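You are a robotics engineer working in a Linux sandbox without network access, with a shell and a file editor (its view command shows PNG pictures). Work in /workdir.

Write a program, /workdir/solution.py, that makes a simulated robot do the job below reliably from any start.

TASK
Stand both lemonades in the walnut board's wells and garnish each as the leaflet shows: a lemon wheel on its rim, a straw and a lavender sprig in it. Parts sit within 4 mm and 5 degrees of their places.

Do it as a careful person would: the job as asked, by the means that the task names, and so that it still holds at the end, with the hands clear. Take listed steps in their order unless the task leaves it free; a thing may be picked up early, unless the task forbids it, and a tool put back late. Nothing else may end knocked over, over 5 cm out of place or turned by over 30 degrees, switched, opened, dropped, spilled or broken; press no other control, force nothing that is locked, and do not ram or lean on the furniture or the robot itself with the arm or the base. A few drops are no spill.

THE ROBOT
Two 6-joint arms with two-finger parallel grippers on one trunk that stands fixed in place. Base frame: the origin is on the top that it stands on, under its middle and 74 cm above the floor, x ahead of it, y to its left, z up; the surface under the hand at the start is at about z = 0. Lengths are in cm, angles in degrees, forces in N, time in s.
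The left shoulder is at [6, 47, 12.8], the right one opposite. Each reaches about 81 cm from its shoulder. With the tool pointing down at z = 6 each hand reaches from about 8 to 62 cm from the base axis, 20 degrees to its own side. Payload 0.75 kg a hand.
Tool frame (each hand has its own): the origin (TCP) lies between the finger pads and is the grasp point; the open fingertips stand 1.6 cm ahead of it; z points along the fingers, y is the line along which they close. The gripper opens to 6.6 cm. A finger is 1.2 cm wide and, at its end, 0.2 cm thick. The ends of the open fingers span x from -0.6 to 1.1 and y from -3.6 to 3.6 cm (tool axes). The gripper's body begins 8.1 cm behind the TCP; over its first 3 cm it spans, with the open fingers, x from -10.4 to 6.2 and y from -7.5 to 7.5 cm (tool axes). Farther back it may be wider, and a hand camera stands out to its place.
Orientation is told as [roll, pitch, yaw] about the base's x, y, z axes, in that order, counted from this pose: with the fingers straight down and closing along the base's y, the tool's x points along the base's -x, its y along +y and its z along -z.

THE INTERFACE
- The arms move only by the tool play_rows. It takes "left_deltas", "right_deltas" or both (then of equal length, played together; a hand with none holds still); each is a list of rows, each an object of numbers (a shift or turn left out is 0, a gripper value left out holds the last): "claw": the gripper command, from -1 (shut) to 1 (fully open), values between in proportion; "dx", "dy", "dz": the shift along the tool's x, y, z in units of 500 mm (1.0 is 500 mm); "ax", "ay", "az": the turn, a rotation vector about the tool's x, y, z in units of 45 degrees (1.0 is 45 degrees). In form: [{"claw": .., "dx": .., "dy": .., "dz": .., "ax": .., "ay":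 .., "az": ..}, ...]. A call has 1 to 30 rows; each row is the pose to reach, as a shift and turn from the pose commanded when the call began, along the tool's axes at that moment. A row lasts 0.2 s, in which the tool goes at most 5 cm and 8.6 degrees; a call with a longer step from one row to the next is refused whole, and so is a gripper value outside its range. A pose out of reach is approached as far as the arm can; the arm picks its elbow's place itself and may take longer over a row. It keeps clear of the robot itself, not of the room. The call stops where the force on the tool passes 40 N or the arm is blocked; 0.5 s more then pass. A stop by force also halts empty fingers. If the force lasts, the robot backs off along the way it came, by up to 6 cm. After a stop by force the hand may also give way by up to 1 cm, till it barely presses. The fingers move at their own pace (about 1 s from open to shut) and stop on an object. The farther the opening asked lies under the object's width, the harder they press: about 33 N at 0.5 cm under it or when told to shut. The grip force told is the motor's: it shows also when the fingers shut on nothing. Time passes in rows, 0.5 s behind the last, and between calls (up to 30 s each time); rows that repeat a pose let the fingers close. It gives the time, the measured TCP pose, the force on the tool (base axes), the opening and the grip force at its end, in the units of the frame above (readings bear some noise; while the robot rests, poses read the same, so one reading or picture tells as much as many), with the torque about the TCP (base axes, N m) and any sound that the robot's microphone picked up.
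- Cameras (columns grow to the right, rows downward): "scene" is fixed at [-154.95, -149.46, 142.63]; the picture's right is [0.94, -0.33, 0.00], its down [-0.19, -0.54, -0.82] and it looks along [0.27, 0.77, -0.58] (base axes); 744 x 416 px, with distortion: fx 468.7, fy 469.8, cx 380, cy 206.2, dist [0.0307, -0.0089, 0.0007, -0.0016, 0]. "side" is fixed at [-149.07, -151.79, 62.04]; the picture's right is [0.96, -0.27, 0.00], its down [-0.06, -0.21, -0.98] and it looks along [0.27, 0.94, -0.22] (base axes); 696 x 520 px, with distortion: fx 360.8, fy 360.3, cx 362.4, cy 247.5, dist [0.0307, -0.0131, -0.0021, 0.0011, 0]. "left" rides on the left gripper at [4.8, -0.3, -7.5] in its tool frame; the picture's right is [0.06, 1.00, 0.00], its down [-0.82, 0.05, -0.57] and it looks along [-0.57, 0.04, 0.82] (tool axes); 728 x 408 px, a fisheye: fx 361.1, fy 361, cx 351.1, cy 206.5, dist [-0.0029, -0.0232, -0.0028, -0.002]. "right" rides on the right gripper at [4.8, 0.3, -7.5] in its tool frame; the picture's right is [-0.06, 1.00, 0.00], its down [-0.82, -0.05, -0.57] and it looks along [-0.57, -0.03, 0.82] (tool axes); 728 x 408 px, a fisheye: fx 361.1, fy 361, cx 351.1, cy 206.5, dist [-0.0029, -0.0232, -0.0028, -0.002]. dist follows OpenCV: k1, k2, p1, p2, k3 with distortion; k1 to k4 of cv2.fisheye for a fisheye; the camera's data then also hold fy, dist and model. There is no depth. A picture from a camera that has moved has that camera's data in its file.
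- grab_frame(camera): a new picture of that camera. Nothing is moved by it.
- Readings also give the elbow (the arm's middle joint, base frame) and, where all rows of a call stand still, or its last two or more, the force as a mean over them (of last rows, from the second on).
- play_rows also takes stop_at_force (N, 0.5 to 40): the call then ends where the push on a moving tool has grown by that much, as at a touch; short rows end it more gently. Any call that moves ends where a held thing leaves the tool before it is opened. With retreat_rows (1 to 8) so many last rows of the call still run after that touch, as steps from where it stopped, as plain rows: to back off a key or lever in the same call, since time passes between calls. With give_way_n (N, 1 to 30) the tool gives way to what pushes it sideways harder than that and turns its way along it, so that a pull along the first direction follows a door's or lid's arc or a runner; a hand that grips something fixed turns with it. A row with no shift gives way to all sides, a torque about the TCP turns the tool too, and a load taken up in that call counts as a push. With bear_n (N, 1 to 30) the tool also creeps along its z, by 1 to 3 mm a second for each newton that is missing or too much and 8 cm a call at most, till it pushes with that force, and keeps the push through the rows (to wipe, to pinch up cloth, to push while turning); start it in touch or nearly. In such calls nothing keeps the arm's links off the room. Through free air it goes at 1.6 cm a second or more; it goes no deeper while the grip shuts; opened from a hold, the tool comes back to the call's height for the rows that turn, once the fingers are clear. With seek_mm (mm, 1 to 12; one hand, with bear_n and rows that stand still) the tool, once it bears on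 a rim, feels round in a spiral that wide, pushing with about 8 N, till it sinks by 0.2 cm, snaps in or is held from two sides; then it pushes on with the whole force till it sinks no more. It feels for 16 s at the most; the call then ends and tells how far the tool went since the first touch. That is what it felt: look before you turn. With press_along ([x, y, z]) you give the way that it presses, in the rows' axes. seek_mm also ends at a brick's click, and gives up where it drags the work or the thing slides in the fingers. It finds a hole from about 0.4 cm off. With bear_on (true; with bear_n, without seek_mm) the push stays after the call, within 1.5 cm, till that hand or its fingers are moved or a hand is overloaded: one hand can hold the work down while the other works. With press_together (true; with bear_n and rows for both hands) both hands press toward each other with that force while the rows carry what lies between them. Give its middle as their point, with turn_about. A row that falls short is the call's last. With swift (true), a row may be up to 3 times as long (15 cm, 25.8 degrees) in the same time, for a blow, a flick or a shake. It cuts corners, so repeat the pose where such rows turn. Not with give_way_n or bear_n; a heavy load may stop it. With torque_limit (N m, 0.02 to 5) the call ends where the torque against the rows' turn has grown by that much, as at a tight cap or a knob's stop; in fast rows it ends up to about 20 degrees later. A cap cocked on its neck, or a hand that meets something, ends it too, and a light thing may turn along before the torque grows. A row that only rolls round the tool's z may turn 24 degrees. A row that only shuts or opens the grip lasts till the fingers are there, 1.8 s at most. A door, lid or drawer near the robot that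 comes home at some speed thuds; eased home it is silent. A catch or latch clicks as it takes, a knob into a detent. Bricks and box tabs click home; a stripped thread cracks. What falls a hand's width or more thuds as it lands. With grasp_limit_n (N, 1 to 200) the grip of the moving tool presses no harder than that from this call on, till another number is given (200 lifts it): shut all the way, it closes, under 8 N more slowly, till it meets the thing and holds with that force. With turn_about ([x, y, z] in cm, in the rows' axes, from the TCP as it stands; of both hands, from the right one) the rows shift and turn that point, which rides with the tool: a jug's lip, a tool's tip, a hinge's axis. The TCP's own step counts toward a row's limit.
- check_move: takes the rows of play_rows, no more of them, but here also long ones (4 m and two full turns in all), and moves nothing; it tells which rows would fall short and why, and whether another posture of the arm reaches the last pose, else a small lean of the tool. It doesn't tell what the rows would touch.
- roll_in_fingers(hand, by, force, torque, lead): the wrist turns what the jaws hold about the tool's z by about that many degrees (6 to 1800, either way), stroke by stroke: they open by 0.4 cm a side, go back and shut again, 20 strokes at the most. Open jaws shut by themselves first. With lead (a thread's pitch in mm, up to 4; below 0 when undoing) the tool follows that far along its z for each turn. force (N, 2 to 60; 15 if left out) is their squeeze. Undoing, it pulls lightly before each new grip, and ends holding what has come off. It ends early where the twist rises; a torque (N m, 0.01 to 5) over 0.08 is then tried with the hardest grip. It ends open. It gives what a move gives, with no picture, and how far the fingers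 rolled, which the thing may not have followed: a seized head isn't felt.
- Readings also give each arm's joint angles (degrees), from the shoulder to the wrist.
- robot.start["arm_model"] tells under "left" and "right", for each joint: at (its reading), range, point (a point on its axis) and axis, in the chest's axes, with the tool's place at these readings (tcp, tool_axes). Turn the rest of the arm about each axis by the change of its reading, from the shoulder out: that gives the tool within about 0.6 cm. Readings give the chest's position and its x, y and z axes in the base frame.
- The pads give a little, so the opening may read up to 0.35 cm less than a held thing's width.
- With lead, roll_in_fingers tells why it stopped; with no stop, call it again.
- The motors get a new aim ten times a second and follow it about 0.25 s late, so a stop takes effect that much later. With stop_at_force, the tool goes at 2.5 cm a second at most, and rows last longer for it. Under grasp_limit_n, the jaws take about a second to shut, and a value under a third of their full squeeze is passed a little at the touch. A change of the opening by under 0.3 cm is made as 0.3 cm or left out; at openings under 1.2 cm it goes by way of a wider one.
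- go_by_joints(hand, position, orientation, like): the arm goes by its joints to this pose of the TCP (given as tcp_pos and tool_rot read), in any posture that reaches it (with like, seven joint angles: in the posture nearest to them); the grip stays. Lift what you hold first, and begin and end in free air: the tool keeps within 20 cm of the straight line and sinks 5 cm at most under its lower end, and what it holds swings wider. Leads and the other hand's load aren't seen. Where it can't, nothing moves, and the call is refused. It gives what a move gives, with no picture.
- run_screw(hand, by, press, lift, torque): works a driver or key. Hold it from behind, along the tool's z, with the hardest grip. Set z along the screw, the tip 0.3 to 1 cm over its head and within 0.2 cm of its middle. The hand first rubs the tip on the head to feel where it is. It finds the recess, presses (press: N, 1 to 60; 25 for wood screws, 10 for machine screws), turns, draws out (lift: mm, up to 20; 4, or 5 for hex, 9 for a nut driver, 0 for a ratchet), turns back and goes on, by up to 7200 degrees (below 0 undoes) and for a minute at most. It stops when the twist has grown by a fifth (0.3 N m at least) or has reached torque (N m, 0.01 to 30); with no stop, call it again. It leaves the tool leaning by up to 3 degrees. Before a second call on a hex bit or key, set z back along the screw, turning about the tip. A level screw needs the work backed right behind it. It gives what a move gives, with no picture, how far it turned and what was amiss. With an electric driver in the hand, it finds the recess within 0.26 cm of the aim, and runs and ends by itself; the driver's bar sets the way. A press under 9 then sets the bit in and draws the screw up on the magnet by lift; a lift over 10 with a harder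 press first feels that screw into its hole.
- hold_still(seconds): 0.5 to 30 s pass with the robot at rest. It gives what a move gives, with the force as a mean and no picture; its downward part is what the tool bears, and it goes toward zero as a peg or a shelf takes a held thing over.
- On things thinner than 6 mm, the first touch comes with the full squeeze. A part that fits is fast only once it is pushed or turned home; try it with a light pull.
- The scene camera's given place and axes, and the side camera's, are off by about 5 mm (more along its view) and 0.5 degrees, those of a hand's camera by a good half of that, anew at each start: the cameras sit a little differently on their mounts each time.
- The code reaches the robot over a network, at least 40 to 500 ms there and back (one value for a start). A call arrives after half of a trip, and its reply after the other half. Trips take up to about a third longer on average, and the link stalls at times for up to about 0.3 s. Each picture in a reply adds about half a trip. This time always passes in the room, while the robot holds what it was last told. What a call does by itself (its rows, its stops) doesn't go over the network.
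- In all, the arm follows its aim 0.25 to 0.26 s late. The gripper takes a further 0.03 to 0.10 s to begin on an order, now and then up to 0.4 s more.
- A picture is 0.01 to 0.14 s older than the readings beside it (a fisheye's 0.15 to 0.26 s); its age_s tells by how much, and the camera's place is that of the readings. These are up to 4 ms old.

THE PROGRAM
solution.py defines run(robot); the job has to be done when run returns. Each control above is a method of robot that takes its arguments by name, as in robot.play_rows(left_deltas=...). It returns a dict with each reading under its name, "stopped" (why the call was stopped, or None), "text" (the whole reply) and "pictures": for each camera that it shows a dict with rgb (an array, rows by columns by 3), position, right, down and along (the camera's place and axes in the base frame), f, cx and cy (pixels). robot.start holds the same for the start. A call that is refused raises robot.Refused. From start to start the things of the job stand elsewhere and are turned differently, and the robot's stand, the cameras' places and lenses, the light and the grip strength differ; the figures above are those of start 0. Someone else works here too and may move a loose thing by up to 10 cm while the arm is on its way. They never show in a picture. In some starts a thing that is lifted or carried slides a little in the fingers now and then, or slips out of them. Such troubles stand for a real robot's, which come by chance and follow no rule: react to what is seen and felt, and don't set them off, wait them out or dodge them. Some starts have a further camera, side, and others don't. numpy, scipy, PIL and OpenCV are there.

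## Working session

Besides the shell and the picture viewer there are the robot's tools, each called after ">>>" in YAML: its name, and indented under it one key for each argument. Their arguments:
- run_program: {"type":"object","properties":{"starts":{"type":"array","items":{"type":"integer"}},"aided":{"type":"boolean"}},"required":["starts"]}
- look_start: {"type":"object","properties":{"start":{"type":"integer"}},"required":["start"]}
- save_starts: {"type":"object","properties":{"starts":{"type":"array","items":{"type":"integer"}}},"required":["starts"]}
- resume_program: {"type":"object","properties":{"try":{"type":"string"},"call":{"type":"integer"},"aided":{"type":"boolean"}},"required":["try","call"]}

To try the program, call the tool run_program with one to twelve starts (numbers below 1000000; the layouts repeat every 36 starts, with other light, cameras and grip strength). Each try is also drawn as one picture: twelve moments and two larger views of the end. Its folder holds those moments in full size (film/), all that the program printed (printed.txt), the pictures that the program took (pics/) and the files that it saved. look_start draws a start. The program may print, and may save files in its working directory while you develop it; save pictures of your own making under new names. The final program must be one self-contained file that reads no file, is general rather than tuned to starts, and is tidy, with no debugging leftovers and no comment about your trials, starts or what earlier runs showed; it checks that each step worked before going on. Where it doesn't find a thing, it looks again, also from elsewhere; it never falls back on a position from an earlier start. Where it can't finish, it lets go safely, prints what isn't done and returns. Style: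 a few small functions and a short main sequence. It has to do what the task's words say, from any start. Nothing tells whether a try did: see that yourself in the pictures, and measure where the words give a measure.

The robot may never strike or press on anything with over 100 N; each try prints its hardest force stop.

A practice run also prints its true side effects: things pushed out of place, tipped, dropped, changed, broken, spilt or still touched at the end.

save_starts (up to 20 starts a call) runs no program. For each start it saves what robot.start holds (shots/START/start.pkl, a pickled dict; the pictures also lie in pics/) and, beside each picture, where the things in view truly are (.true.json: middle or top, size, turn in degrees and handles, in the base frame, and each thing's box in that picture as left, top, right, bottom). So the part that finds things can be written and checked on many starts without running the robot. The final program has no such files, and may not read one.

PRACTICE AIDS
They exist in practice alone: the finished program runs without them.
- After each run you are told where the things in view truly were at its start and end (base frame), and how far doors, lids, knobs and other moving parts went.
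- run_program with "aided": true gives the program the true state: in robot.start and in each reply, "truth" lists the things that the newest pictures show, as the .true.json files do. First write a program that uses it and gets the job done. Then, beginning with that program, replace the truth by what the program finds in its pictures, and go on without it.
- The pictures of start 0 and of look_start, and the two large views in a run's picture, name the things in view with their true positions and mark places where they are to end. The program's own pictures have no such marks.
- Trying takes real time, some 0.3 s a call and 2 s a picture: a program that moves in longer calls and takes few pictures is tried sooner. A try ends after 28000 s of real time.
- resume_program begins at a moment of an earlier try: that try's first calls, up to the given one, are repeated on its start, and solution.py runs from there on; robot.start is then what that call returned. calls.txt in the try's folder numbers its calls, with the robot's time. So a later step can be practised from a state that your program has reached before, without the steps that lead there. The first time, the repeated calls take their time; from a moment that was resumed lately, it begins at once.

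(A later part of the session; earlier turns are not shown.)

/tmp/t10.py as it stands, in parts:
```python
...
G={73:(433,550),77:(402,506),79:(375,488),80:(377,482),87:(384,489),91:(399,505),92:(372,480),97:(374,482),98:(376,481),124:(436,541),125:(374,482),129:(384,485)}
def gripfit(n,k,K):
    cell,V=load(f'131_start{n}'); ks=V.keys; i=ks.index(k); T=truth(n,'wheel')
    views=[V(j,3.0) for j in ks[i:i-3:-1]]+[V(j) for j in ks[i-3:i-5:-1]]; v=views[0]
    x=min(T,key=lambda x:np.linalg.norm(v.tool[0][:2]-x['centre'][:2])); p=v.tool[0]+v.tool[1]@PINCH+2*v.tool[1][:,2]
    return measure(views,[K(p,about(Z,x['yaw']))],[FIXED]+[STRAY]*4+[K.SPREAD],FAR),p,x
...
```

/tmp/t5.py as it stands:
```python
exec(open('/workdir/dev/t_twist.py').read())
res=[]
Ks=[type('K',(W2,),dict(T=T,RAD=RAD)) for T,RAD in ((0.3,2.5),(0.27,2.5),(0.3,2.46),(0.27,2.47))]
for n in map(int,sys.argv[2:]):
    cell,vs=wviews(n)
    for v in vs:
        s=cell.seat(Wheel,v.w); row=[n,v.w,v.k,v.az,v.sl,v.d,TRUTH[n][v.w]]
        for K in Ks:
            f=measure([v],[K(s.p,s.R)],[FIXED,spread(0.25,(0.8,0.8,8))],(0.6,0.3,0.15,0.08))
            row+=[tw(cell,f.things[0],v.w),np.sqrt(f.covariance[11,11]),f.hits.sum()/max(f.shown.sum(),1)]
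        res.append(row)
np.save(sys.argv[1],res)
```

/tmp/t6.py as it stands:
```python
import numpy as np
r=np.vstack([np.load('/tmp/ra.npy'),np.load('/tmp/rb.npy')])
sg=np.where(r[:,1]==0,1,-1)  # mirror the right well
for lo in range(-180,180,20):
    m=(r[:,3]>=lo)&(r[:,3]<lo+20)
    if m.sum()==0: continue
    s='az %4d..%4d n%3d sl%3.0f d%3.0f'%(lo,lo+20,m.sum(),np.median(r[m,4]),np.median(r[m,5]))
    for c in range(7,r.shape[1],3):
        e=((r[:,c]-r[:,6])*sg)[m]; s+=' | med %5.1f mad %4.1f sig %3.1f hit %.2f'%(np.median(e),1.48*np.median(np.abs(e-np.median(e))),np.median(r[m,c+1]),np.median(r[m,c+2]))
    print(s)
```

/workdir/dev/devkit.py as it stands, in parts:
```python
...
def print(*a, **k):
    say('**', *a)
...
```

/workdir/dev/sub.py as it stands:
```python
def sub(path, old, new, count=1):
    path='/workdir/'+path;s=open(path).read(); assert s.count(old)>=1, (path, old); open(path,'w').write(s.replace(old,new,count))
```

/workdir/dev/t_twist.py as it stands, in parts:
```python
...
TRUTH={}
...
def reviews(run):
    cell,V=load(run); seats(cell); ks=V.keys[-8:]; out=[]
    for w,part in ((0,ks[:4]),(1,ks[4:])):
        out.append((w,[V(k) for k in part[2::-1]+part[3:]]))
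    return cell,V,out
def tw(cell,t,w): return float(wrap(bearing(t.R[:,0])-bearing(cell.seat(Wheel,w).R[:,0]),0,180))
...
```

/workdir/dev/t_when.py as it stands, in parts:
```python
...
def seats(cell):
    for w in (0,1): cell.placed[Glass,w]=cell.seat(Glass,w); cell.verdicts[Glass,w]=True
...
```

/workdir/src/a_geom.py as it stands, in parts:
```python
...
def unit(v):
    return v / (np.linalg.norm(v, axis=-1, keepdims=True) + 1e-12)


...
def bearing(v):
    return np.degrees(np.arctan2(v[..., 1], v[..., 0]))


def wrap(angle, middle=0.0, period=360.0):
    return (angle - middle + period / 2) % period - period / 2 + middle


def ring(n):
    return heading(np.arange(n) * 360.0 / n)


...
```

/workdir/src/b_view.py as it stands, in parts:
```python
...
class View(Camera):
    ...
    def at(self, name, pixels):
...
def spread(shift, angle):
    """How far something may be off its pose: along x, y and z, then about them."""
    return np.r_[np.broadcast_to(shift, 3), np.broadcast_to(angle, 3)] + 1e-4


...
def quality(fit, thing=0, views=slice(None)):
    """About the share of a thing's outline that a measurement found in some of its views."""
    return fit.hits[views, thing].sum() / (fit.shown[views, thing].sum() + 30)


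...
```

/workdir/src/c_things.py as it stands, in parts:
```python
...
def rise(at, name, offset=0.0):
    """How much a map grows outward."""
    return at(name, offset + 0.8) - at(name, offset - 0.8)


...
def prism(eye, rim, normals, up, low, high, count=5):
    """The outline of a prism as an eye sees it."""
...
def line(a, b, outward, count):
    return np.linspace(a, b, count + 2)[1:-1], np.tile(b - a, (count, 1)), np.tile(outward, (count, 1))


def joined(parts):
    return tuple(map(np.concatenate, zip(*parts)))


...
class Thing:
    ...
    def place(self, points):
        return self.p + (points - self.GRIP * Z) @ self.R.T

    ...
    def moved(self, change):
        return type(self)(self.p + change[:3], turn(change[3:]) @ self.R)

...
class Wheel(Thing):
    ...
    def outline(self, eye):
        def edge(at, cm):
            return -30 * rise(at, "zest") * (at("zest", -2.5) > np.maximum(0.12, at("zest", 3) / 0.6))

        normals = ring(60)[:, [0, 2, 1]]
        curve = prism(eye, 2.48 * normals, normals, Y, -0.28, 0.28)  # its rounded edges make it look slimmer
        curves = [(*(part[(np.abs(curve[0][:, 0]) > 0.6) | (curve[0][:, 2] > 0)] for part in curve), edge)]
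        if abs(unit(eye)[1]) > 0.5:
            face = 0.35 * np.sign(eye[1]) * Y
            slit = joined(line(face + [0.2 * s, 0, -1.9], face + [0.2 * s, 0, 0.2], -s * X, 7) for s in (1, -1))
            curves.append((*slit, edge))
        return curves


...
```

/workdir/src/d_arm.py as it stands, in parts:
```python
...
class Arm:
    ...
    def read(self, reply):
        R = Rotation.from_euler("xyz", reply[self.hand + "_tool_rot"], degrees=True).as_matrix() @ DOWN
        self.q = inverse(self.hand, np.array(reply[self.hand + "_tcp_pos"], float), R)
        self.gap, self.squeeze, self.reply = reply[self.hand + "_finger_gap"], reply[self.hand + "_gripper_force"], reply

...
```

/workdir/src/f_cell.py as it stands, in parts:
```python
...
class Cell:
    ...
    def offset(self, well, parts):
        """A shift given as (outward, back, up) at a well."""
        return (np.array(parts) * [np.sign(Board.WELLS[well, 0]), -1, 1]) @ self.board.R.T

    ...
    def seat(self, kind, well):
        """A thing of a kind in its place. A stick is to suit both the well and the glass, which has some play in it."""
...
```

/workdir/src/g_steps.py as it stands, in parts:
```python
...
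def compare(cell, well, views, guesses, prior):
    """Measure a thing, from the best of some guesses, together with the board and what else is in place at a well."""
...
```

View /tmp/v.png

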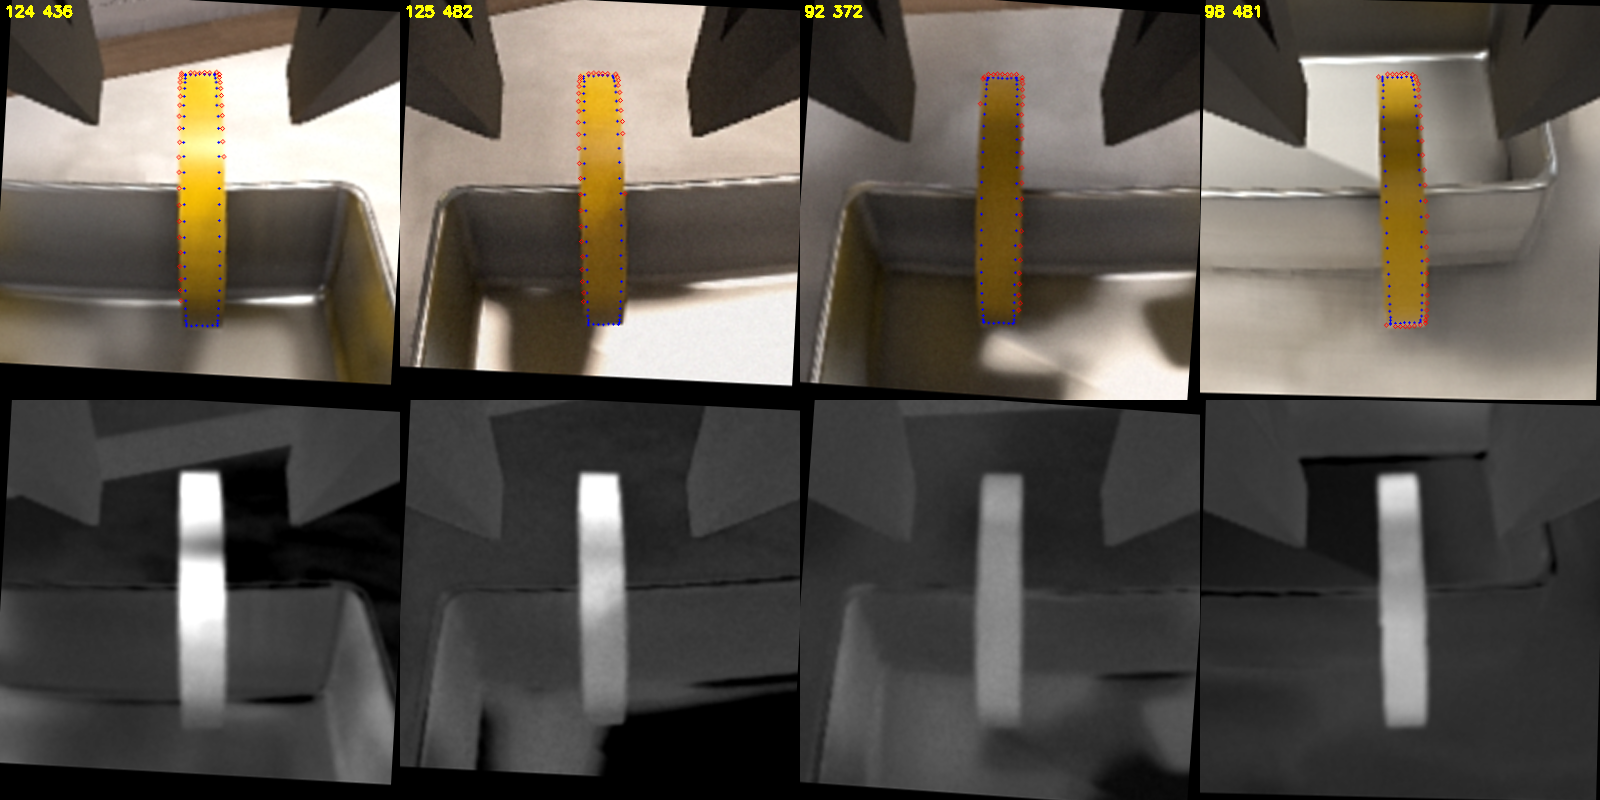

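```bash
cd /workdir; cat >> dev/t_twist.py <<'E'
class W3(Wheel):
    T,RAD,OFF,GAIN,MIN=0.35,2.5,-0.7,30,0.12
    def outline(self, eye):
        def edge(at, cm):
            return -self.GAIN * rise(at, "zest", self.OFF) * (at("zest", -3) > np.maximum(self.MIN, at("zest", 2.5) / 0.6))
        normals = ring(60)[:, [0, 2, 1]]
        curve = prism(eye, self.RAD * normals, normals, Y, -self.T, self.T)
        curves = [(*(part[(np.abs(curve[0][:, 0]) > 0.6) | (curve[0][:, 2] > 0)] for part in curve), edge)]
        if abs(unit(eye)[1]) > 0.5:
            face = 0.35 * np.sign(eye[1]) * Y
            slit = joined(line(face + [0.2 * s, 0, -1.9], face + [0.2 * s, 0, 0.2], -s * X, 7) for s in (1, -1))
            curves.append((*slit, edge))
        return curves
def variant(*a): return type('K',(W3,),dict(zip(('T','RAD','OFF','GAIN','MIN'),a)))
E
cat > /tmp/var.py <<'E'
Ks=[variant(*a) for a in ((0.35,2.5,-0.7,40,0.08),(0.35,2.5,-1.0,40,0.08),(0.33,2.48,-0.5,40,0.08),(0.33,2.5,-0.7,40,0.08))]
E
sed -i 's/^Ks=.*/exec(open("\/tmp\/var.py").read())/' /tmp/t5.py
cat > /tmp/t11.py <<'E'
__name__='x'; exec(open('/tmp/t10.py').read()); exec(open('/tmp/var.py').read())
for n in map(int,sys.argv[1:]):
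    for k in G[n]:
        o=[]
        for K in [Old]+Ks:
            f,p,x=gripfit(n,k,K); t=f.things[0]
            o.append('%.2f %.2f %s %+.1f'%(quality(f),quality(f,views=0),' '.join('%5.2f'%c for c in (t.p-p)@t.R),wrap(bearing(t.R[:,0])-x['yaw'],0,180)))
        print('%3d'%n,k,' | '.join(o),flush=True)
E
export OMP_NUM_THREADS=1 OPENBLAS_NUM_THREADS=1
time (python3 /tmp/t5.py /tmp/ra.npy 73 77 79 80 87 91 & python3 /tmp/t5.py /tmp/rb.npy 92 97 98 124 125 129; wait); python3 /tmp/t6.py
(python3 /tmp/t11.py 73 77 79 80 87 91 > /tmp/a.txt & python3 /tmp/t11.py 92 97 98 124 125 129 > /tmp/b.txt; wait); cat /tmp/a.txt /tmp/b.txt
```

```text
az -180..-160 n 98 sl 64 d 31 | med  -2.0 mad  1.9 sig 0.8 hit 0.68 | med  -1.5 mad  1.8 sig 0.8 hit 0.66 | med  -2.0 mad  2.0 sig 0.8 hit 0.68 | med  -1.7 mad  1.9 sig 0.8 hit 0.68
az -160..-140 n102 sl 71 d 30 | med  -1.1 mad  1.4 sig 0.9 hit 0.65 | med  -0.6 mad  1.4 sig 1.0 hit 0.65 | med  -0.9 mad  1.4 sig 0.9 hit 0.65 | med  -0.7 mad  1.5 sig 0.9 hit 0.65
az -140..-120 n 45 sl 72 d 28 | med  -0.5 mad  1.7 sig 1.3 hit 0.65 | med   0.8 mad  2.2 sig 1.4 hit 0.66 | med  -0.2 mad  2.8 sig 1.3 hit 0.65 | med   0.0 mad  1.8 sig 1.3 hit 0.65
az -120..-100 n 22 sl 66 d 24 | med   1.3 mad  1.5 sig 1.5 hit 0.86 | med   2.0 mad  1.3 sig 1.5 hit 0.85 | med   1.5 mad  1.7 sig 1.6 hit 0.86 | med   1.5 mad  1.6 sig 1.5 hit 0.86
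az -100.. -80 n 22 sl 67 d 23 | med  -0.4 mad  1.3 sig 1.8 hit 0.95 | med  -0.2 mad  1.0 sig 1.8 hit 0.94 | med  -0.3 mad  1.5 sig 1.8 hit 0.95 | med  -0.2 mad  1.4 sig 1.8 hit 0.95
az  -80.. -60 n 10 sl 75 d 21 | med  -2.6 mad  2.7 sig 1.3 hit 0.88 | med  -0.6 mad  1.6 sig 1.4 hit 0.89 | med  -3.1 mad  2.5 sig 1.4 hit 0.86 | med  -2.8 mad  2.8 sig 1.3 hit 0.87
az  -60.. -40 n 25 sl 64 d 20 | med  -1.2 mad  0.8 sig 0.8 hit 0.92 | med  -0.9 mad  0.8 sig 0.8 hit 0.91 | med  -1.4 mad  1.2 sig 0.8 hit 0.92 | med  -1.3 mad  0.9 sig 0.8 hit 0.91
az  -40.. -20 n 22 sl 61 d 21 | med   0.5 mad  0.8 sig 0.6 hit 0.95 | med   0.3 mad  0.7 sig 0.6 hit 0.94 | med   0.3 mad  0.7 sig 0.6 hit 0.94 | med   0.1 mad  0.7 sig 0.6 hit 0.95
az  -20..   0 n 11 sl 67 d 21 | med   0.5 mad  0.8 sig 0.6 hit 0.85 | med   0.7 mad  1.0 sig 0.6 hit 0.86 | med   0.8 mad  0.6 sig 0.6 hit 0.89 | med   0.7 mad  1.1 sig 0.6 hit 0.89
az    0..  20 n 29 sl 68 d 24 | med  -0.7 mad  0.5 sig 0.6 hit 0.92 | med  -0.5 mad  0.7 sig 0.6 hit 0.92 | med  -0.7 mad  0.8 sig 0.6 hit 0.92 | med  -0.4 mad  0.6 sig 0.6 hit 0.92
az   20..  40 n 32 sl 59 d 22 | med  -0.3 mad  1.7 sig 0.7 hit 0.95 | med   0.0 mad  1.5 sig 0.7 hit 0.92 | med  -0.1 mad  1.7 sig 0.7 hit 0.94 | med   0.2 mad  1.6 sig 0.7 hit 0.95
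az   40..  60 n 40 sl 57 d 22 | med   0.4 mad  1.4 sig 0.9 hit 0.86 | med   0.2 mad  1.5 sig 0.9 hit 0.86 | med   0.7 mad  1.5 sig 0.9 hit 0.85 | med   0.7 mad  1.3 sig 0.9 hit 0.85
az   60..  80 n 12 sl 70 d 22 | med   2.6 mad  1.6 sig 1.5 hit 0.93 | med   0.4 mad  2.2 sig 1.5 hit 0.90 | med   3.6 mad  2.6 sig 1.6 hit 0.89 | med   2.7 mad  2.5 sig 1.4 hit 0.92
az   80.. 100 n 24 sl 72 d 22 | med  -0.8 mad  3.5 sig 2.0 hit 0.93 | med  -2.5 mad  3.2 sig 2.0 hit 0.91 | med  -2.0 mad  4.1 sig 2.0 hit 0.92 | med  -1.8 mad  4.0 sig 2.0 hit 0.92
az  100.. 120 n 66 sl 70 d 22 | med  -1.7 mad  3.0 sig 1.6 hit 0.82 | med  -3.1 mad  3.7 sig 1.6 hit 0.80 | med  -2.1 mad  3.3 sig 1.6 hit 0.81 | med  -2.2 mad  3.0 sig 1.6 hit 0.82
az  120.. 140 n 45 sl 73 d 26 | med   0.5 mad  2.0 sig 1.2 hit 0.61 | med  -0.1 mad  2.0 sig 1.3 hit 0.61 | med   0.2 mad  2.9 sig 1.2 hit 0.59 | med  -0.0 mad  2.3 sig 1.3 hit 0.61
az  140.. 160 n 72 sl 70 d 32 | med   0.7 mad  3.8 sig 1.3 hit 0.47 | med  -0.2 mad  3.3 sig 1.2 hit 0.49 | med   1.0 mad  3.7 sig 1.3 hit 0.48 | med   0.2 mad  3.6 sig 1.2 hit 0.46
az  160.. 180 n 20 sl 71 d 33 | med  -0.1 mad  2.1 sig 1.1 hit 0.52 | med  -0.7 mad  1.7 sig 1.1 hit 0.54 | med  -0.2 mad  2.2 sig 1.1 hit 0.53 | med  -0.8 mad  1.8 sig 1.1 hit 0.53
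 73 433 0.49 0.38 -0.08  0.07 -0.05 -1.6 | 0.72 0.53 -0.29  0.10  0.05 -0.5 | 0.72 0.53 -0.33  0.10  0.08 -0.4 | 0.73 0.56 -0.33  0.09  0.08 -0.4 | 0.73 0.54 -0.29  0.08  0.05 -0.4
 73 550 0.43 0.33 -0.07 -0.09  0.04 -3.0 | 0.72 0.55 -0.25  0.03  0.11 +0.5 | 0.72 0.54 -0.28  0.04  0.14 +0.8 | 0.72 0.56 -0.31  0.04  0.16 +0.8 | 0.73 0.57 -0.25  0.03  0.12 +1.0
 77 402 0.53 0.38  0.06  0.19 -0.07 -1.3 | 0.69 0.53  0.18  0.20  0.07 -0.8 | 0.69 0.53  0.20  0.21  0.09 -0.7 | 0.67 0.51  0.20  0.21  0.09 -0.7 | 0.68 0.52  0.20  0.21  0.08 -0.6
 77 506 0.70 0.62  0.02  0.11 -0.13 -0.6 | 0.80 0.67 -0.21  0.11  0.15 -0.5 | 0.81 0.66 -0.25  0.11  0.20 -0.3 | 0.80 0.68 -0.25  0.11  0.19 -0.3 | 0.80 0.68 -0.21  0.10  0.15 -0.1
 79 375 0.66 0.58  0.02  0.21  0.02 -1.0 | 0.77 0.67 -0.11  0.24  0.04 -0.4 | 0.77 0.67 -0.14  0.24  0.07 -0.3 | 0.78 0.68 -0.15  0.23  0.08 -0.3 | 0.78 0.68 -0.11  0.23  0.04 -0.1
 79 488 0.69 0.65 -0.08  0.16  0.04 -0.9 | 0.78 0.67 -0.20  0.17  0.26 -0.7 | 0.77 0.65 -0.21  0.18  0.29 -0.6 | 0.76 0.61 -0.21  0.18  0.29 -0.6 | 0.72 0.47 -0.20  0.20  0.25 -0.2
 80 377 0.61 0.38 -0.04 -0.03  0.03 -0.8 | 0.80 0.67 -0.20 -0.02  0.08 -0.1 | 0.79 0.66 -0.24 -0.02  0.11 +0.0 | 0.79 0.68 -0.25 -0.03  0.12 -0.0 | 0.71 0.66 -0.22 -0.03  0.10 +0.4
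 80 482 0.66 0.59 -0.06  0.07 -0.00 -0.5 | 0.77 0.64 -0.01  0.06  0.09 -0.0 | 0.77 0.62 -0.00  0.06  0.11 +0.1 | 0.78 0.65 -0.00  0.06  0.11 +0.1 | 0.78 0.64 -0.01  0.07  0.09 +0.2
 87 384 0.54 0.55  0.19 -0.04 -0.03 -2.7 | 0.64 0.57 -0.05  0.03  0.19 -0.4 | 0.62 0.56 -0.07  0.03  0.21 -0.3 | 0.64 0.57 -0.09  0.03  0.22 -0.3 | 0.62 0.54 -0.05  0.03  0.19 -0.1
 87 489 0.63 0.57 -0.03  0.06 -0.06 +0.1 | 0.72 0.51  0.05  0.06  0.04 +0.1 | 0.72 0.51  0.07  0.06  0.07 +0.1 | 0.70 0.45  0.07  0.07  0.07 +0.1 | 0.66 0.38  0.07  0.07  0.06 +0.3
 91 399 0.51 0.43  0.00  0.11 -0.02 -1.7 | 0.62 0.49  0.07  0.13  0.09 -0.5 | 0.61 0.47  0.06  0.13  0.10 -0.3 | 0.61 0.46  0.07  0.14  0.10 -0.3 | 0.60 0.46  0.08  0.14  0.09 -0.2
 91 505 0.51 0.43  0.12  0.06  0.05 -1.5 | 0.66 0.52  0.04  0.05  0.07 -0.3 | 0.66 0.52  0.02  0.05  0.08 -0.2 | 0.65 0.52  0.02  0.06  0.08 -0.1 | 0.65 0.52  0.04  0.06  0.07 -0.1
 92 372 0.61 0.60 -0.07 -0.11 -0.06 -0.6 | 0.70 0.57  0.01 -0.10  0.10 -1.0 | 0.68 0.53  0.01 -0.10  0.11 -1.1 | 0.66 0.43  0.03 -0.09  0.13 -1.0 | 0.62 0.46  0.01 -0.09  0.09 -1.4
 92 480 0.67 0.59 -0.11  0.02 -0.05 -0.9 | 0.70 0.54 -0.02  0.01  0.08 -0.5 | 0.69 0.53 -0.01  0.01  0.09 -0.3 | 0.67 0.42 -0.02  0.02  0.09 -0.3 | 0.65 0.39 -0.02  0.01  0.07 +0.1
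 97 374 0.57 0.52 -0.10  0.19 -0.19 -0.4 | 0.64 0.51  0.10  0.16 -0.03 -0.3 | 0.64 0.51  0.11  0.15 -0.01 +0.1 | 0.61 0.42  0.12  0.16 -0.01 +0.1 | 0.57 0.28  0.06  0.20 -0.02 +0.2
 97 482 0.62 0.48  0.06  0.02 -0.20 -0.1 | 0.71 0.54 -0.03 -0.01 -0.17 -0.9 | 0.70 0.54 -0.04 -0.02 -0.16 -1.1 | 0.71 0.56 -0.05 -0.02 -0.16 -1.2 | 0.70 0.54 -0.02 -0.02 -0.17 -1.3
 98 376 0.52 0.45  0.05  0.12 -0.09 -1.8 | 0.72 0.64 -0.09  0.17 -0.09 -0.2 | 0.72 0.65 -0.12  0.17 -0.06 -0.1 | 0.71 0.63 -0.13  0.16 -0.05 -0.1 | 0.71 0.64 -0.09  0.16 -0.08 +0.1
 98 481 0.76 0.67  0.03 -0.00 -0.13 +0.4 | 0.85 0.68 -0.09  0.01  0.06 +0.5 | 0.84 0.67 -0.10  0.01  0.09 +0.6 | 0.83 0.61 -0.11  0.01  0.10 +0.8 | 0.85 0.66 -0.09  0.01  0.06 +1.0
124 436 0.63 0.52 -0.02  0.10  0.04 +0.1 | 0.72 0.52  0.10  0.10  0.14 +0.3 | 0.72 0.52  0.13  0.10  0.16 +0.3 | 0.72 0.52  0.14  0.10  0.17 +0.3 | 0.70 0.50  0.15  0.10  0.16 +0.3
124 541 0.57 0.49 -0.03 -0.02 -0.10 -0.0 | 0.77 0.64 -0.03 -0.02 -0.03 +0.3 | 0.75 0.60 -0.03 -0.02 -0.02 +0.3 | 0.72 0.48 -0.01 -0.01  0.00 +0.7 | 0.63 0.38 -0.01  0.01  0.00 +0.5
125 374 0.63 0.61  0.00  0.03  0.01 +1.5 | 0.73 0.67 -0.11  0.00  0.02 +0.6 | 0.73 0.67 -0.13 -0.00  0.04 +0.5 | 0.66 0.55 -0.14 -0.01  0.05 +0.4 | 0.59 0.41 -0.14 -0.04  0.05 +0.4
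125 482 0.65 0.53 -0.04  0.12  0.01 +0.4 | 0.70 0.53 -0.02  0.12  0.07 +0.4 | 0.69 0.51 -0.01  0.12  0.08 +0.2 | 0.67 0.45 -0.01  0.12  0.08 +0.2 | 0.65 0.37 -0.02  0.10  0.07 +0.1
129 384 0.64 0.57 -0.07  0.18 -0.10 +1.2 | 0.83 0.66 -0.26  0.13 -0.03 -0.2 | 0.80 0.67 -0.30  0.13  0.01 -0.6 | 0.81 0.68 -0.31  0.13  0.02 -0.7 | 0.82 0.68 -0.27  0.13 -0.01 -1.0
129 485 0.67 0.54  0.11  0.03 -0.09 +1.2 | 0.82 0.66 -0.07  0.01 -0.02 +0.5 | 0.78 0.65 -0.10  0.01  0.00 +0.6 | 0.74 0.57 -0.11  0.00  0.02 +0.6 | 0.65 0.42 -0.10 -0.02  0.01 +0.7
real	0m59.607s
user	1m40.343s
sys	0m1.971s
```

```bash
cd /workdir; python3 - <<'E'
s=open('dev/t_twist.py').read()
i=s.index('class W3'); s=s[:i]+s[i:].replace('if abs(unit(eye)[1]) > 0.5:','if 0:')
open('dev/t_twist.py','w').write(s)
E
cat > /tmp/var.py <<'E'
Ks=[variant(*a) for a in ((0.35,2.5,-0.7,40,0.08),(0.35,2.5,-1.0,40,0.08),(0.34,2.48,-0.8,40,0.08),(0.35,2.5,-1.0,30,0.11))]
E
export OMP_NUM_THREADS=1 OPENBLAS_NUM_THREADS=1
time (python3 /tmp/t5.py /tmp/ra.npy 73 77 79 80 87 91 & python3 /tmp/t5.py /tmp/rb.npy 92 97 98 124 125 129; wait); python3 /tmp/t6.py
```

```text
az -180..-160 n 98 sl 64 d 31 | med  -2.0 mad  1.9 sig 0.8 hit 0.68 | med  -1.5 mad  1.8 sig 0.8 hit 0.66 | med  -1.6 mad  1.9 sig 0.8 hit 0.67 | med  -1.5 mad  1.7 sig 0.9 hit 0.62
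az -160..-140 n102 sl 71 d 30 | med  -1.1 mad  1.4 sig 0.9 hit 0.68 | med  -0.5 mad  1.3 sig 1.0 hit 0.68 | med  -0.4 mad  1.2 sig 1.0 hit 0.66 | med  -0.2 mad  1.2 sig 1.0 hit 0.65
az -140..-120 n 45 sl 72 d 28 | med  -0.9 mad  1.6 sig 1.4 hit 0.74 | med   0.3 mad  1.8 sig 1.4 hit 0.74 | med   0.5 mad  1.9 sig 1.5 hit 0.74 | med   0.3 mad  1.6 sig 1.4 hit 0.71
az -120..-100 n 22 sl 66 d 24 | med  -1.0 mad  1.2 sig 1.8 hit 0.86 | med  -0.6 mad  1.1 sig 1.8 hit 0.85 | med  -0.5 mad  1.3 sig 1.8 hit 0.83 | med  -0.8 mad  1.2 sig 1.8 hit 0.84
az -100.. -80 n 22 sl 67 d 23 | med  -2.9 mad  1.5 sig 2.2 hit 0.97 | med  -2.5 mad  1.1 sig 2.2 hit 0.97 | med  -2.4 mad  1.3 sig 2.3 hit 0.96 | med  -2.2 mad  1.1 sig 2.2 hit 0.95
az  -80.. -60 n 10 sl 75 d 21 | med   1.0 mad  1.3 sig 1.4 hit 0.98 | med   1.0 mad  1.7 sig 1.4 hit 0.98 | med   0.7 mad  1.4 sig 1.4 hit 0.98 | med   1.1 mad  1.6 sig 1.4 hit 0.98
az  -60.. -40 n 25 sl 64 d 20 | med   0.3 mad  0.7 sig 0.8 hit 0.98 | med   0.2 mad  0.7 sig 0.8 hit 0.98 | med   0.1 mad  0.7 sig 0.8 hit 0.97 | med   0.2 mad  0.7 sig 0.8 hit 0.98
az  -40.. -20 n 22 sl 61 d 21 | med   0.6 mad  0.7 sig 0.6 hit 0.95 | med   0.4 mad  0.7 sig 0.6 hit 0.95 | med   0.4 mad  0.6 sig 0.6 hit 0.94 | med   0.4 mad  0.5 sig 0.6 hit 0.94
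az  -20..   0 n 11 sl 67 d 21 | med   0.5 mad  0.8 sig 0.6 hit 0.85 | med   0.7 mad  1.0 sig 0.6 hit 0.86 | med   0.7 mad  0.9 sig 0.6 hit 0.86 | med   0.7 mad  0.9 sig 0.6 hit 0.86
az    0..  20 n 29 sl 68 d 24 | med  -0.7 mad  0.5 sig 0.6 hit 0.92 | med  -0.5 mad  0.7 sig 0.6 hit 0.92 | med  -0.6 mad  0.5 sig 0.6 hit 0.91 | med  -0.5 mad  0.5 sig 0.6 hit 0.89
az   20..  40 n 32 sl 59 d 22 | med  -0.9 mad  1.5 sig 0.6 hit 0.97 | med  -0.7 mad  1.4 sig 0.6 hit 0.96 | med  -0.7 mad  1.5 sig 0.6 hit 0.95 | med  -0.7 mad  1.3 sig 0.7 hit 0.96
az   40..  60 n 40 sl 57 d 22 | med  -1.4 mad  0.7 sig 0.8 hit 0.98 | med  -1.2 mad  0.6 sig 0.8 hit 0.97 | med  -1.0 mad  0.6 sig 0.8 hit 0.97 | med  -1.2 mad  0.6 sig 0.8 hit 0.97
az   60..  80 n 12 sl 70 d 22 | med  -1.4 mad  1.0 sig 1.5 hit 1.00 | med  -1.0 mad  1.0 sig 1.4 hit 0.98 | med  -0.7 mad  1.0 sig 1.5 hit 0.98 | med  -1.0 mad  0.8 sig 1.4 hit 0.98
az   80.. 100 n 24 sl 72 d 22 | med   1.8 mad  2.0 sig 2.8 hit 0.97 | med   0.5 mad  1.6 sig 3.1 hit 0.91 | med   0.1 mad  2.0 sig 3.1 hit 0.91 | med   0.4 mad  1.8 sig 3.1 hit 0.90
az  100.. 120 n 66 sl 70 d 22 | med   0.4 mad  1.4 sig 1.7 hit 0.81 | med  -0.2 mad  1.5 sig 1.7 hit 0.81 | med  -0.7 mad  1.8 sig 1.8 hit 0.80 | med  -0.2 mad  1.4 sig 1.7 hit 0.80
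az  120.. 140 n 45 sl 73 d 26 | med   0.6 mad  1.3 sig 1.3 hit 0.72 | med  -0.5 mad  0.9 sig 1.4 hit 0.72 | med  -0.5 mad  0.9 sig 1.4 hit 0.71 | med  -0.2 mad  0.9 sig 1.3 hit 0.71
az  140.. 160 n 72 sl 70 d 32 | med   1.3 mad  3.8 sig 1.3 hit 0.49 | med   0.3 mad  3.7 sig 1.2 hit 0.50 | med   0.6 mad  3.7 sig 1.2 hit 0.51 | med   0.4 mad  3.8 sig 1.3 hit 0.49
az  160.. 180 n 20 sl 71 d 33 | med  -0.1 mad  2.1 sig 1.1 hit 0.52 | med  -0.7 mad  1.7 sig 1.1 hit 0.54 | med  -0.7 mad  1.5 sig 1.1 hit 0.53 | med  -1.2 mad  2.1 sig 1.1 hit 0.51
real	0m57.495s
user	1m38.116s
sys	0m1.690s
```

```bash
cd /workdir; python3 - <<'E'
exec(open('dev/sub.py').read())
sub('src/c_things.py','''            return -30 * rise(at, "zest") * (at("zest", -2.5) > np.maximum(0.12, at("zest", 3) / 0.6))

        normals = ring(60)[:, [0, 2, 1]]
        curve = prism(eye, 2.48 * normals, normals, Y, -0.28, 0.28)  # its rounded edges make it look slimmer
        curves = [(*(part[(np.abs(curve[0][:, 0]) > 0.6) | (curve[0][:, 2] > 0)] for part in curve), edge)]
        if abs(unit(eye)[1]) > 0.5:
            face = 0.35 * np.sign(eye[1]) * Y
            slit = joined(line(face + [0.2 * s, 0, -1.9], face + [0.2 * s, 0, 0.2], -s * X, 7) for s in (1, -1))
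            curves.append((*slit, edge))
        return curves
''','''            return -35 * rise(at, "zest", -1) * (at("zest", -3) > np.maximum(0.09, at("zest", 2.5) / 0.6))

        normals = ring(60)[:, [0, 2, 1]]
        curve = prism(eye, 2.5 * normals, normals, Y, -0.35, 0.35)
        return [(*(part[(np.abs(curve[0][:, 0]) > 0.6) | (curve[0][:, 2] > 0)] for part in curve), edge)]
''')
E
cat > /tmp/t2.py <<'E'
exec(open('/workdir/dev/t_twist.py').read())
for run in sys.argv[1:]:
    n=int(run.split('start')[1]); cell,V,R=reviews(run)
    for w,views in R:
        o=[];M=np.array([cell.offset(w,X),cell.offset(w,Y),Z])
        for prior in (spread(0.6,(0.8,0.8,4)),spread(0.6,(2.5,2.5,5))):
          for g in (-7,0,7):
            seats(cell)
            try: t=compare(cell,w,views,[cell.seat(Wheel,w).moved(np.r_[0,0,0,0,0,g])],prior); o.append('%5.1f'%tw(cell,t,w))
            except Trouble as e: o.append('  nan')
            if g==0: s=cell.seat(Wheel,w); e='lean %s off %s |'%(np.degrees(M[:2]@t.R[:,2]).round(1),M@(t.place(0*Z)-s.place(0*Z)))
          o.append(e)
        print('%3d'%n,w,'true %+d'%TRUTH.get(n,[99,99])[w],*o,flush=True)
E
export OMP_NUM_THREADS=1 OPENBLAS_NUM_THREADS=1
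time (python3 /tmp/t2.py 131_start{73,77,79,80,87,91} > /tmp/a.txt & python3 /tmp/t2.py 131_start{92,97,98,124,125,129} > /tmp/b.txt; wait); cat /tmp/a.txt /tmp/b.txt
```

```text
 73 0 true +0  -3.2   0.6   0.8 lean [ 0.  -0.2] off [-0.08 -0.1   0.11] |   0.4   0.9   1.0 lean [ 0.2 -1.9] off [-0.08 -0.07  0.1 ] |
 73 1 true -1  -1.1  -0.9  -0.8 lean [-0.1 -1.2] off [-0.02  0.08  0.13] |  -1.1  -1.0  -1.0 lean [-1.1 -2. ] off [-0.02  0.1   0.14] |
 77 0 true +2   0.6   1.0   1.4 lean [0.2 0.5] off [-0.09 -0.22  0.09] |   1.0   1.0   1.3 lean [1.  0.7] off [-0.1  -0.22  0.1 ] |
 77 1 true +1  -0.4  -0.2   0.1 lean [-0.1  0.1] off [-0.07  0.06  0.07] |  -0.2   0.1   0.1 lean [-1.2  0.2] off [-0.07  0.06  0.07] |
 79 0 true -1  -1.3  -1.0  -0.5 lean [ 0.  -0.1] off [-0.02  0.14  0.13] |  -0.5  -0.3   0.1 lean [ 0.4 -2.3] off [-0.01  0.17  0.14] |
 79 1 true +0  -0.1   0.1   0.3 lean [-0.1 -0.4] off [-0.06  0.21  0.13] |  -0.1   0.0   0.2 lean [-0.5 -0.6] off [-0.07  0.22  0.13] |
 80 0 true +0  -1.1  -0.6   0.4 lean [0.1 0.2] off [-0.13  0.08  0.08] |  -1.2  -0.8   0.0 lean [0.8 0.8] off [-0.13  0.06  0.09] |
 80 1 true +7   5.9   6.0   6.2 lean [-0.1 -0. ] off [-0.06 -0.1   0.04] |   6.1   6.1   6.2 lean [-1.  -0.2] off [-0.06 -0.09  0.06] |
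 87 0 true +1   1.0   1.2   1.3 lean [ 0.1 -0.3] off [-0.05  0.13  0.06] |   1.1   1.1   1.2 lean [ 1.3 -0.6] off [-0.05  0.13  0.06] |
 87 1 true -1  -0.8  -0.2   0.2 lean [-0.1 -0.1] off [-0.02 -0.01  0.2 ] |  -0.7  -0.3   0.0 lean [-0.5 -0.1] off [-0.02 -0.01  0.2 ] |
 91 0 true +1   1.4   1.6   1.8 lean [0.2 0.4] off [-0.07 -0.02  0.07] |   1.6   1.8   1.9 lean [1.6 0.5] off [-0.08 -0.01  0.07] |
 91 1 true +0  -0.5  -0.2   0.3 lean [-0.1 -0.5] off [-0.14  0.14  0.1 ] |  -0.7  -0.4  -0.2 lean [-0.6 -1. ] off [-0.15  0.15  0.09] |
 92 0 true -1  -2.0  -1.9  -1.8 lean [0.1 0.3] off [-0.14  0.23  0.05] |  -1.9  -1.8  -1.8 lean [1.5 0.5] off [-0.14  0.22  0.05] |
 92 1 true -1  -0.8  -0.5  -0.4 lean [-0.1  0.2] off [-0.04  0.12  0.12] |  -0.7  -0.6  -0.3 lean [-1.3  0.4] off [-0.03  0.12  0.13] |
 97 0 true +0  -1.7  -1.5  -1.4 lean [0.1 0.5] off [-0.07 -0.14  0.09] |  -1.7  -1.4  -1.3 lean [0.5 1.2] off [-0.07 -0.14  0.08] |
 97 1 true +0  -0.4  -0.2   0.1 lean [-0.1  0.3] off [-0.16 -0.    0.07] |  -0.2  -0.1   0.1 lean [-0.9  0.7] off [-0.16 -0.01  0.06] |
 98 0 true +1  -0.3  -0.2   0.1 lean [ 0.  -0.1] off [-0.13  0.2   0.05] |  -0.2  -0.1   0.1 lean [ 0.4 -0.1] off [-0.13  0.2   0.05] |
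 98 1 true +1  -0.3   0.3   1.1 lean [-0.2  0.4] off [-0.01  0.02  0.1 ] |   0.1   0.6   0.9 lean [-0.6  1.8] off [-0.01 -0.    0.1 ] |
124 0 true +2   1.6   1.8   2.1 lean [ 0.1 -0.3] off [-0.08 -0.18  0.07] |   1.6   1.8   2.0 lean [ 0.8 -0.6] off [-0.09 -0.18  0.06] |
124 1 true -1  -1.6  -0.6  -0.6 lean [-0.   0.1] off [-0.02  0.08  0.16] |  -1.2  -0.7  -0.3 lean [-0.2  0.3] off [-0.02  0.08  0.16] |
125 0 true -1  -3.4  -2.8  -1.2 lean [0.  0.5] off [-0.11  0.07  0.14] |  -4.6  -3.3  -1.8 lean [0.2 1.9] off [-0.13  0.05  0.1 ] |
125 1 true -1  -1.1  -0.9  -0.7 lean [-0.2  0.1] off [-0.12  0.13  0.02] |  -1.0  -0.9  -0.8 lean [-1.5  0.2] off [-0.11  0.13  0.02] |
129 0 true +0  -1.1  -1.0  -0.7 lean [ 0.1 -0.2] off [0.03 0.19 0.16] |  -2.0  -1.0  -0.9 lean [ 1.7 -0.5] off [0.03 0.2  0.17] |
129 1 true +1  -0.1   0.2   0.4 lean [-0.1 -0.9] off [-0.13  0.02  0.06] |  -0.1   0.1   0.2 lean [-1.1 -1.4] off [-0.13  0.02  0.07] |
real	0m30.952s
user	0m58.293s
sys	0m0.444s
```

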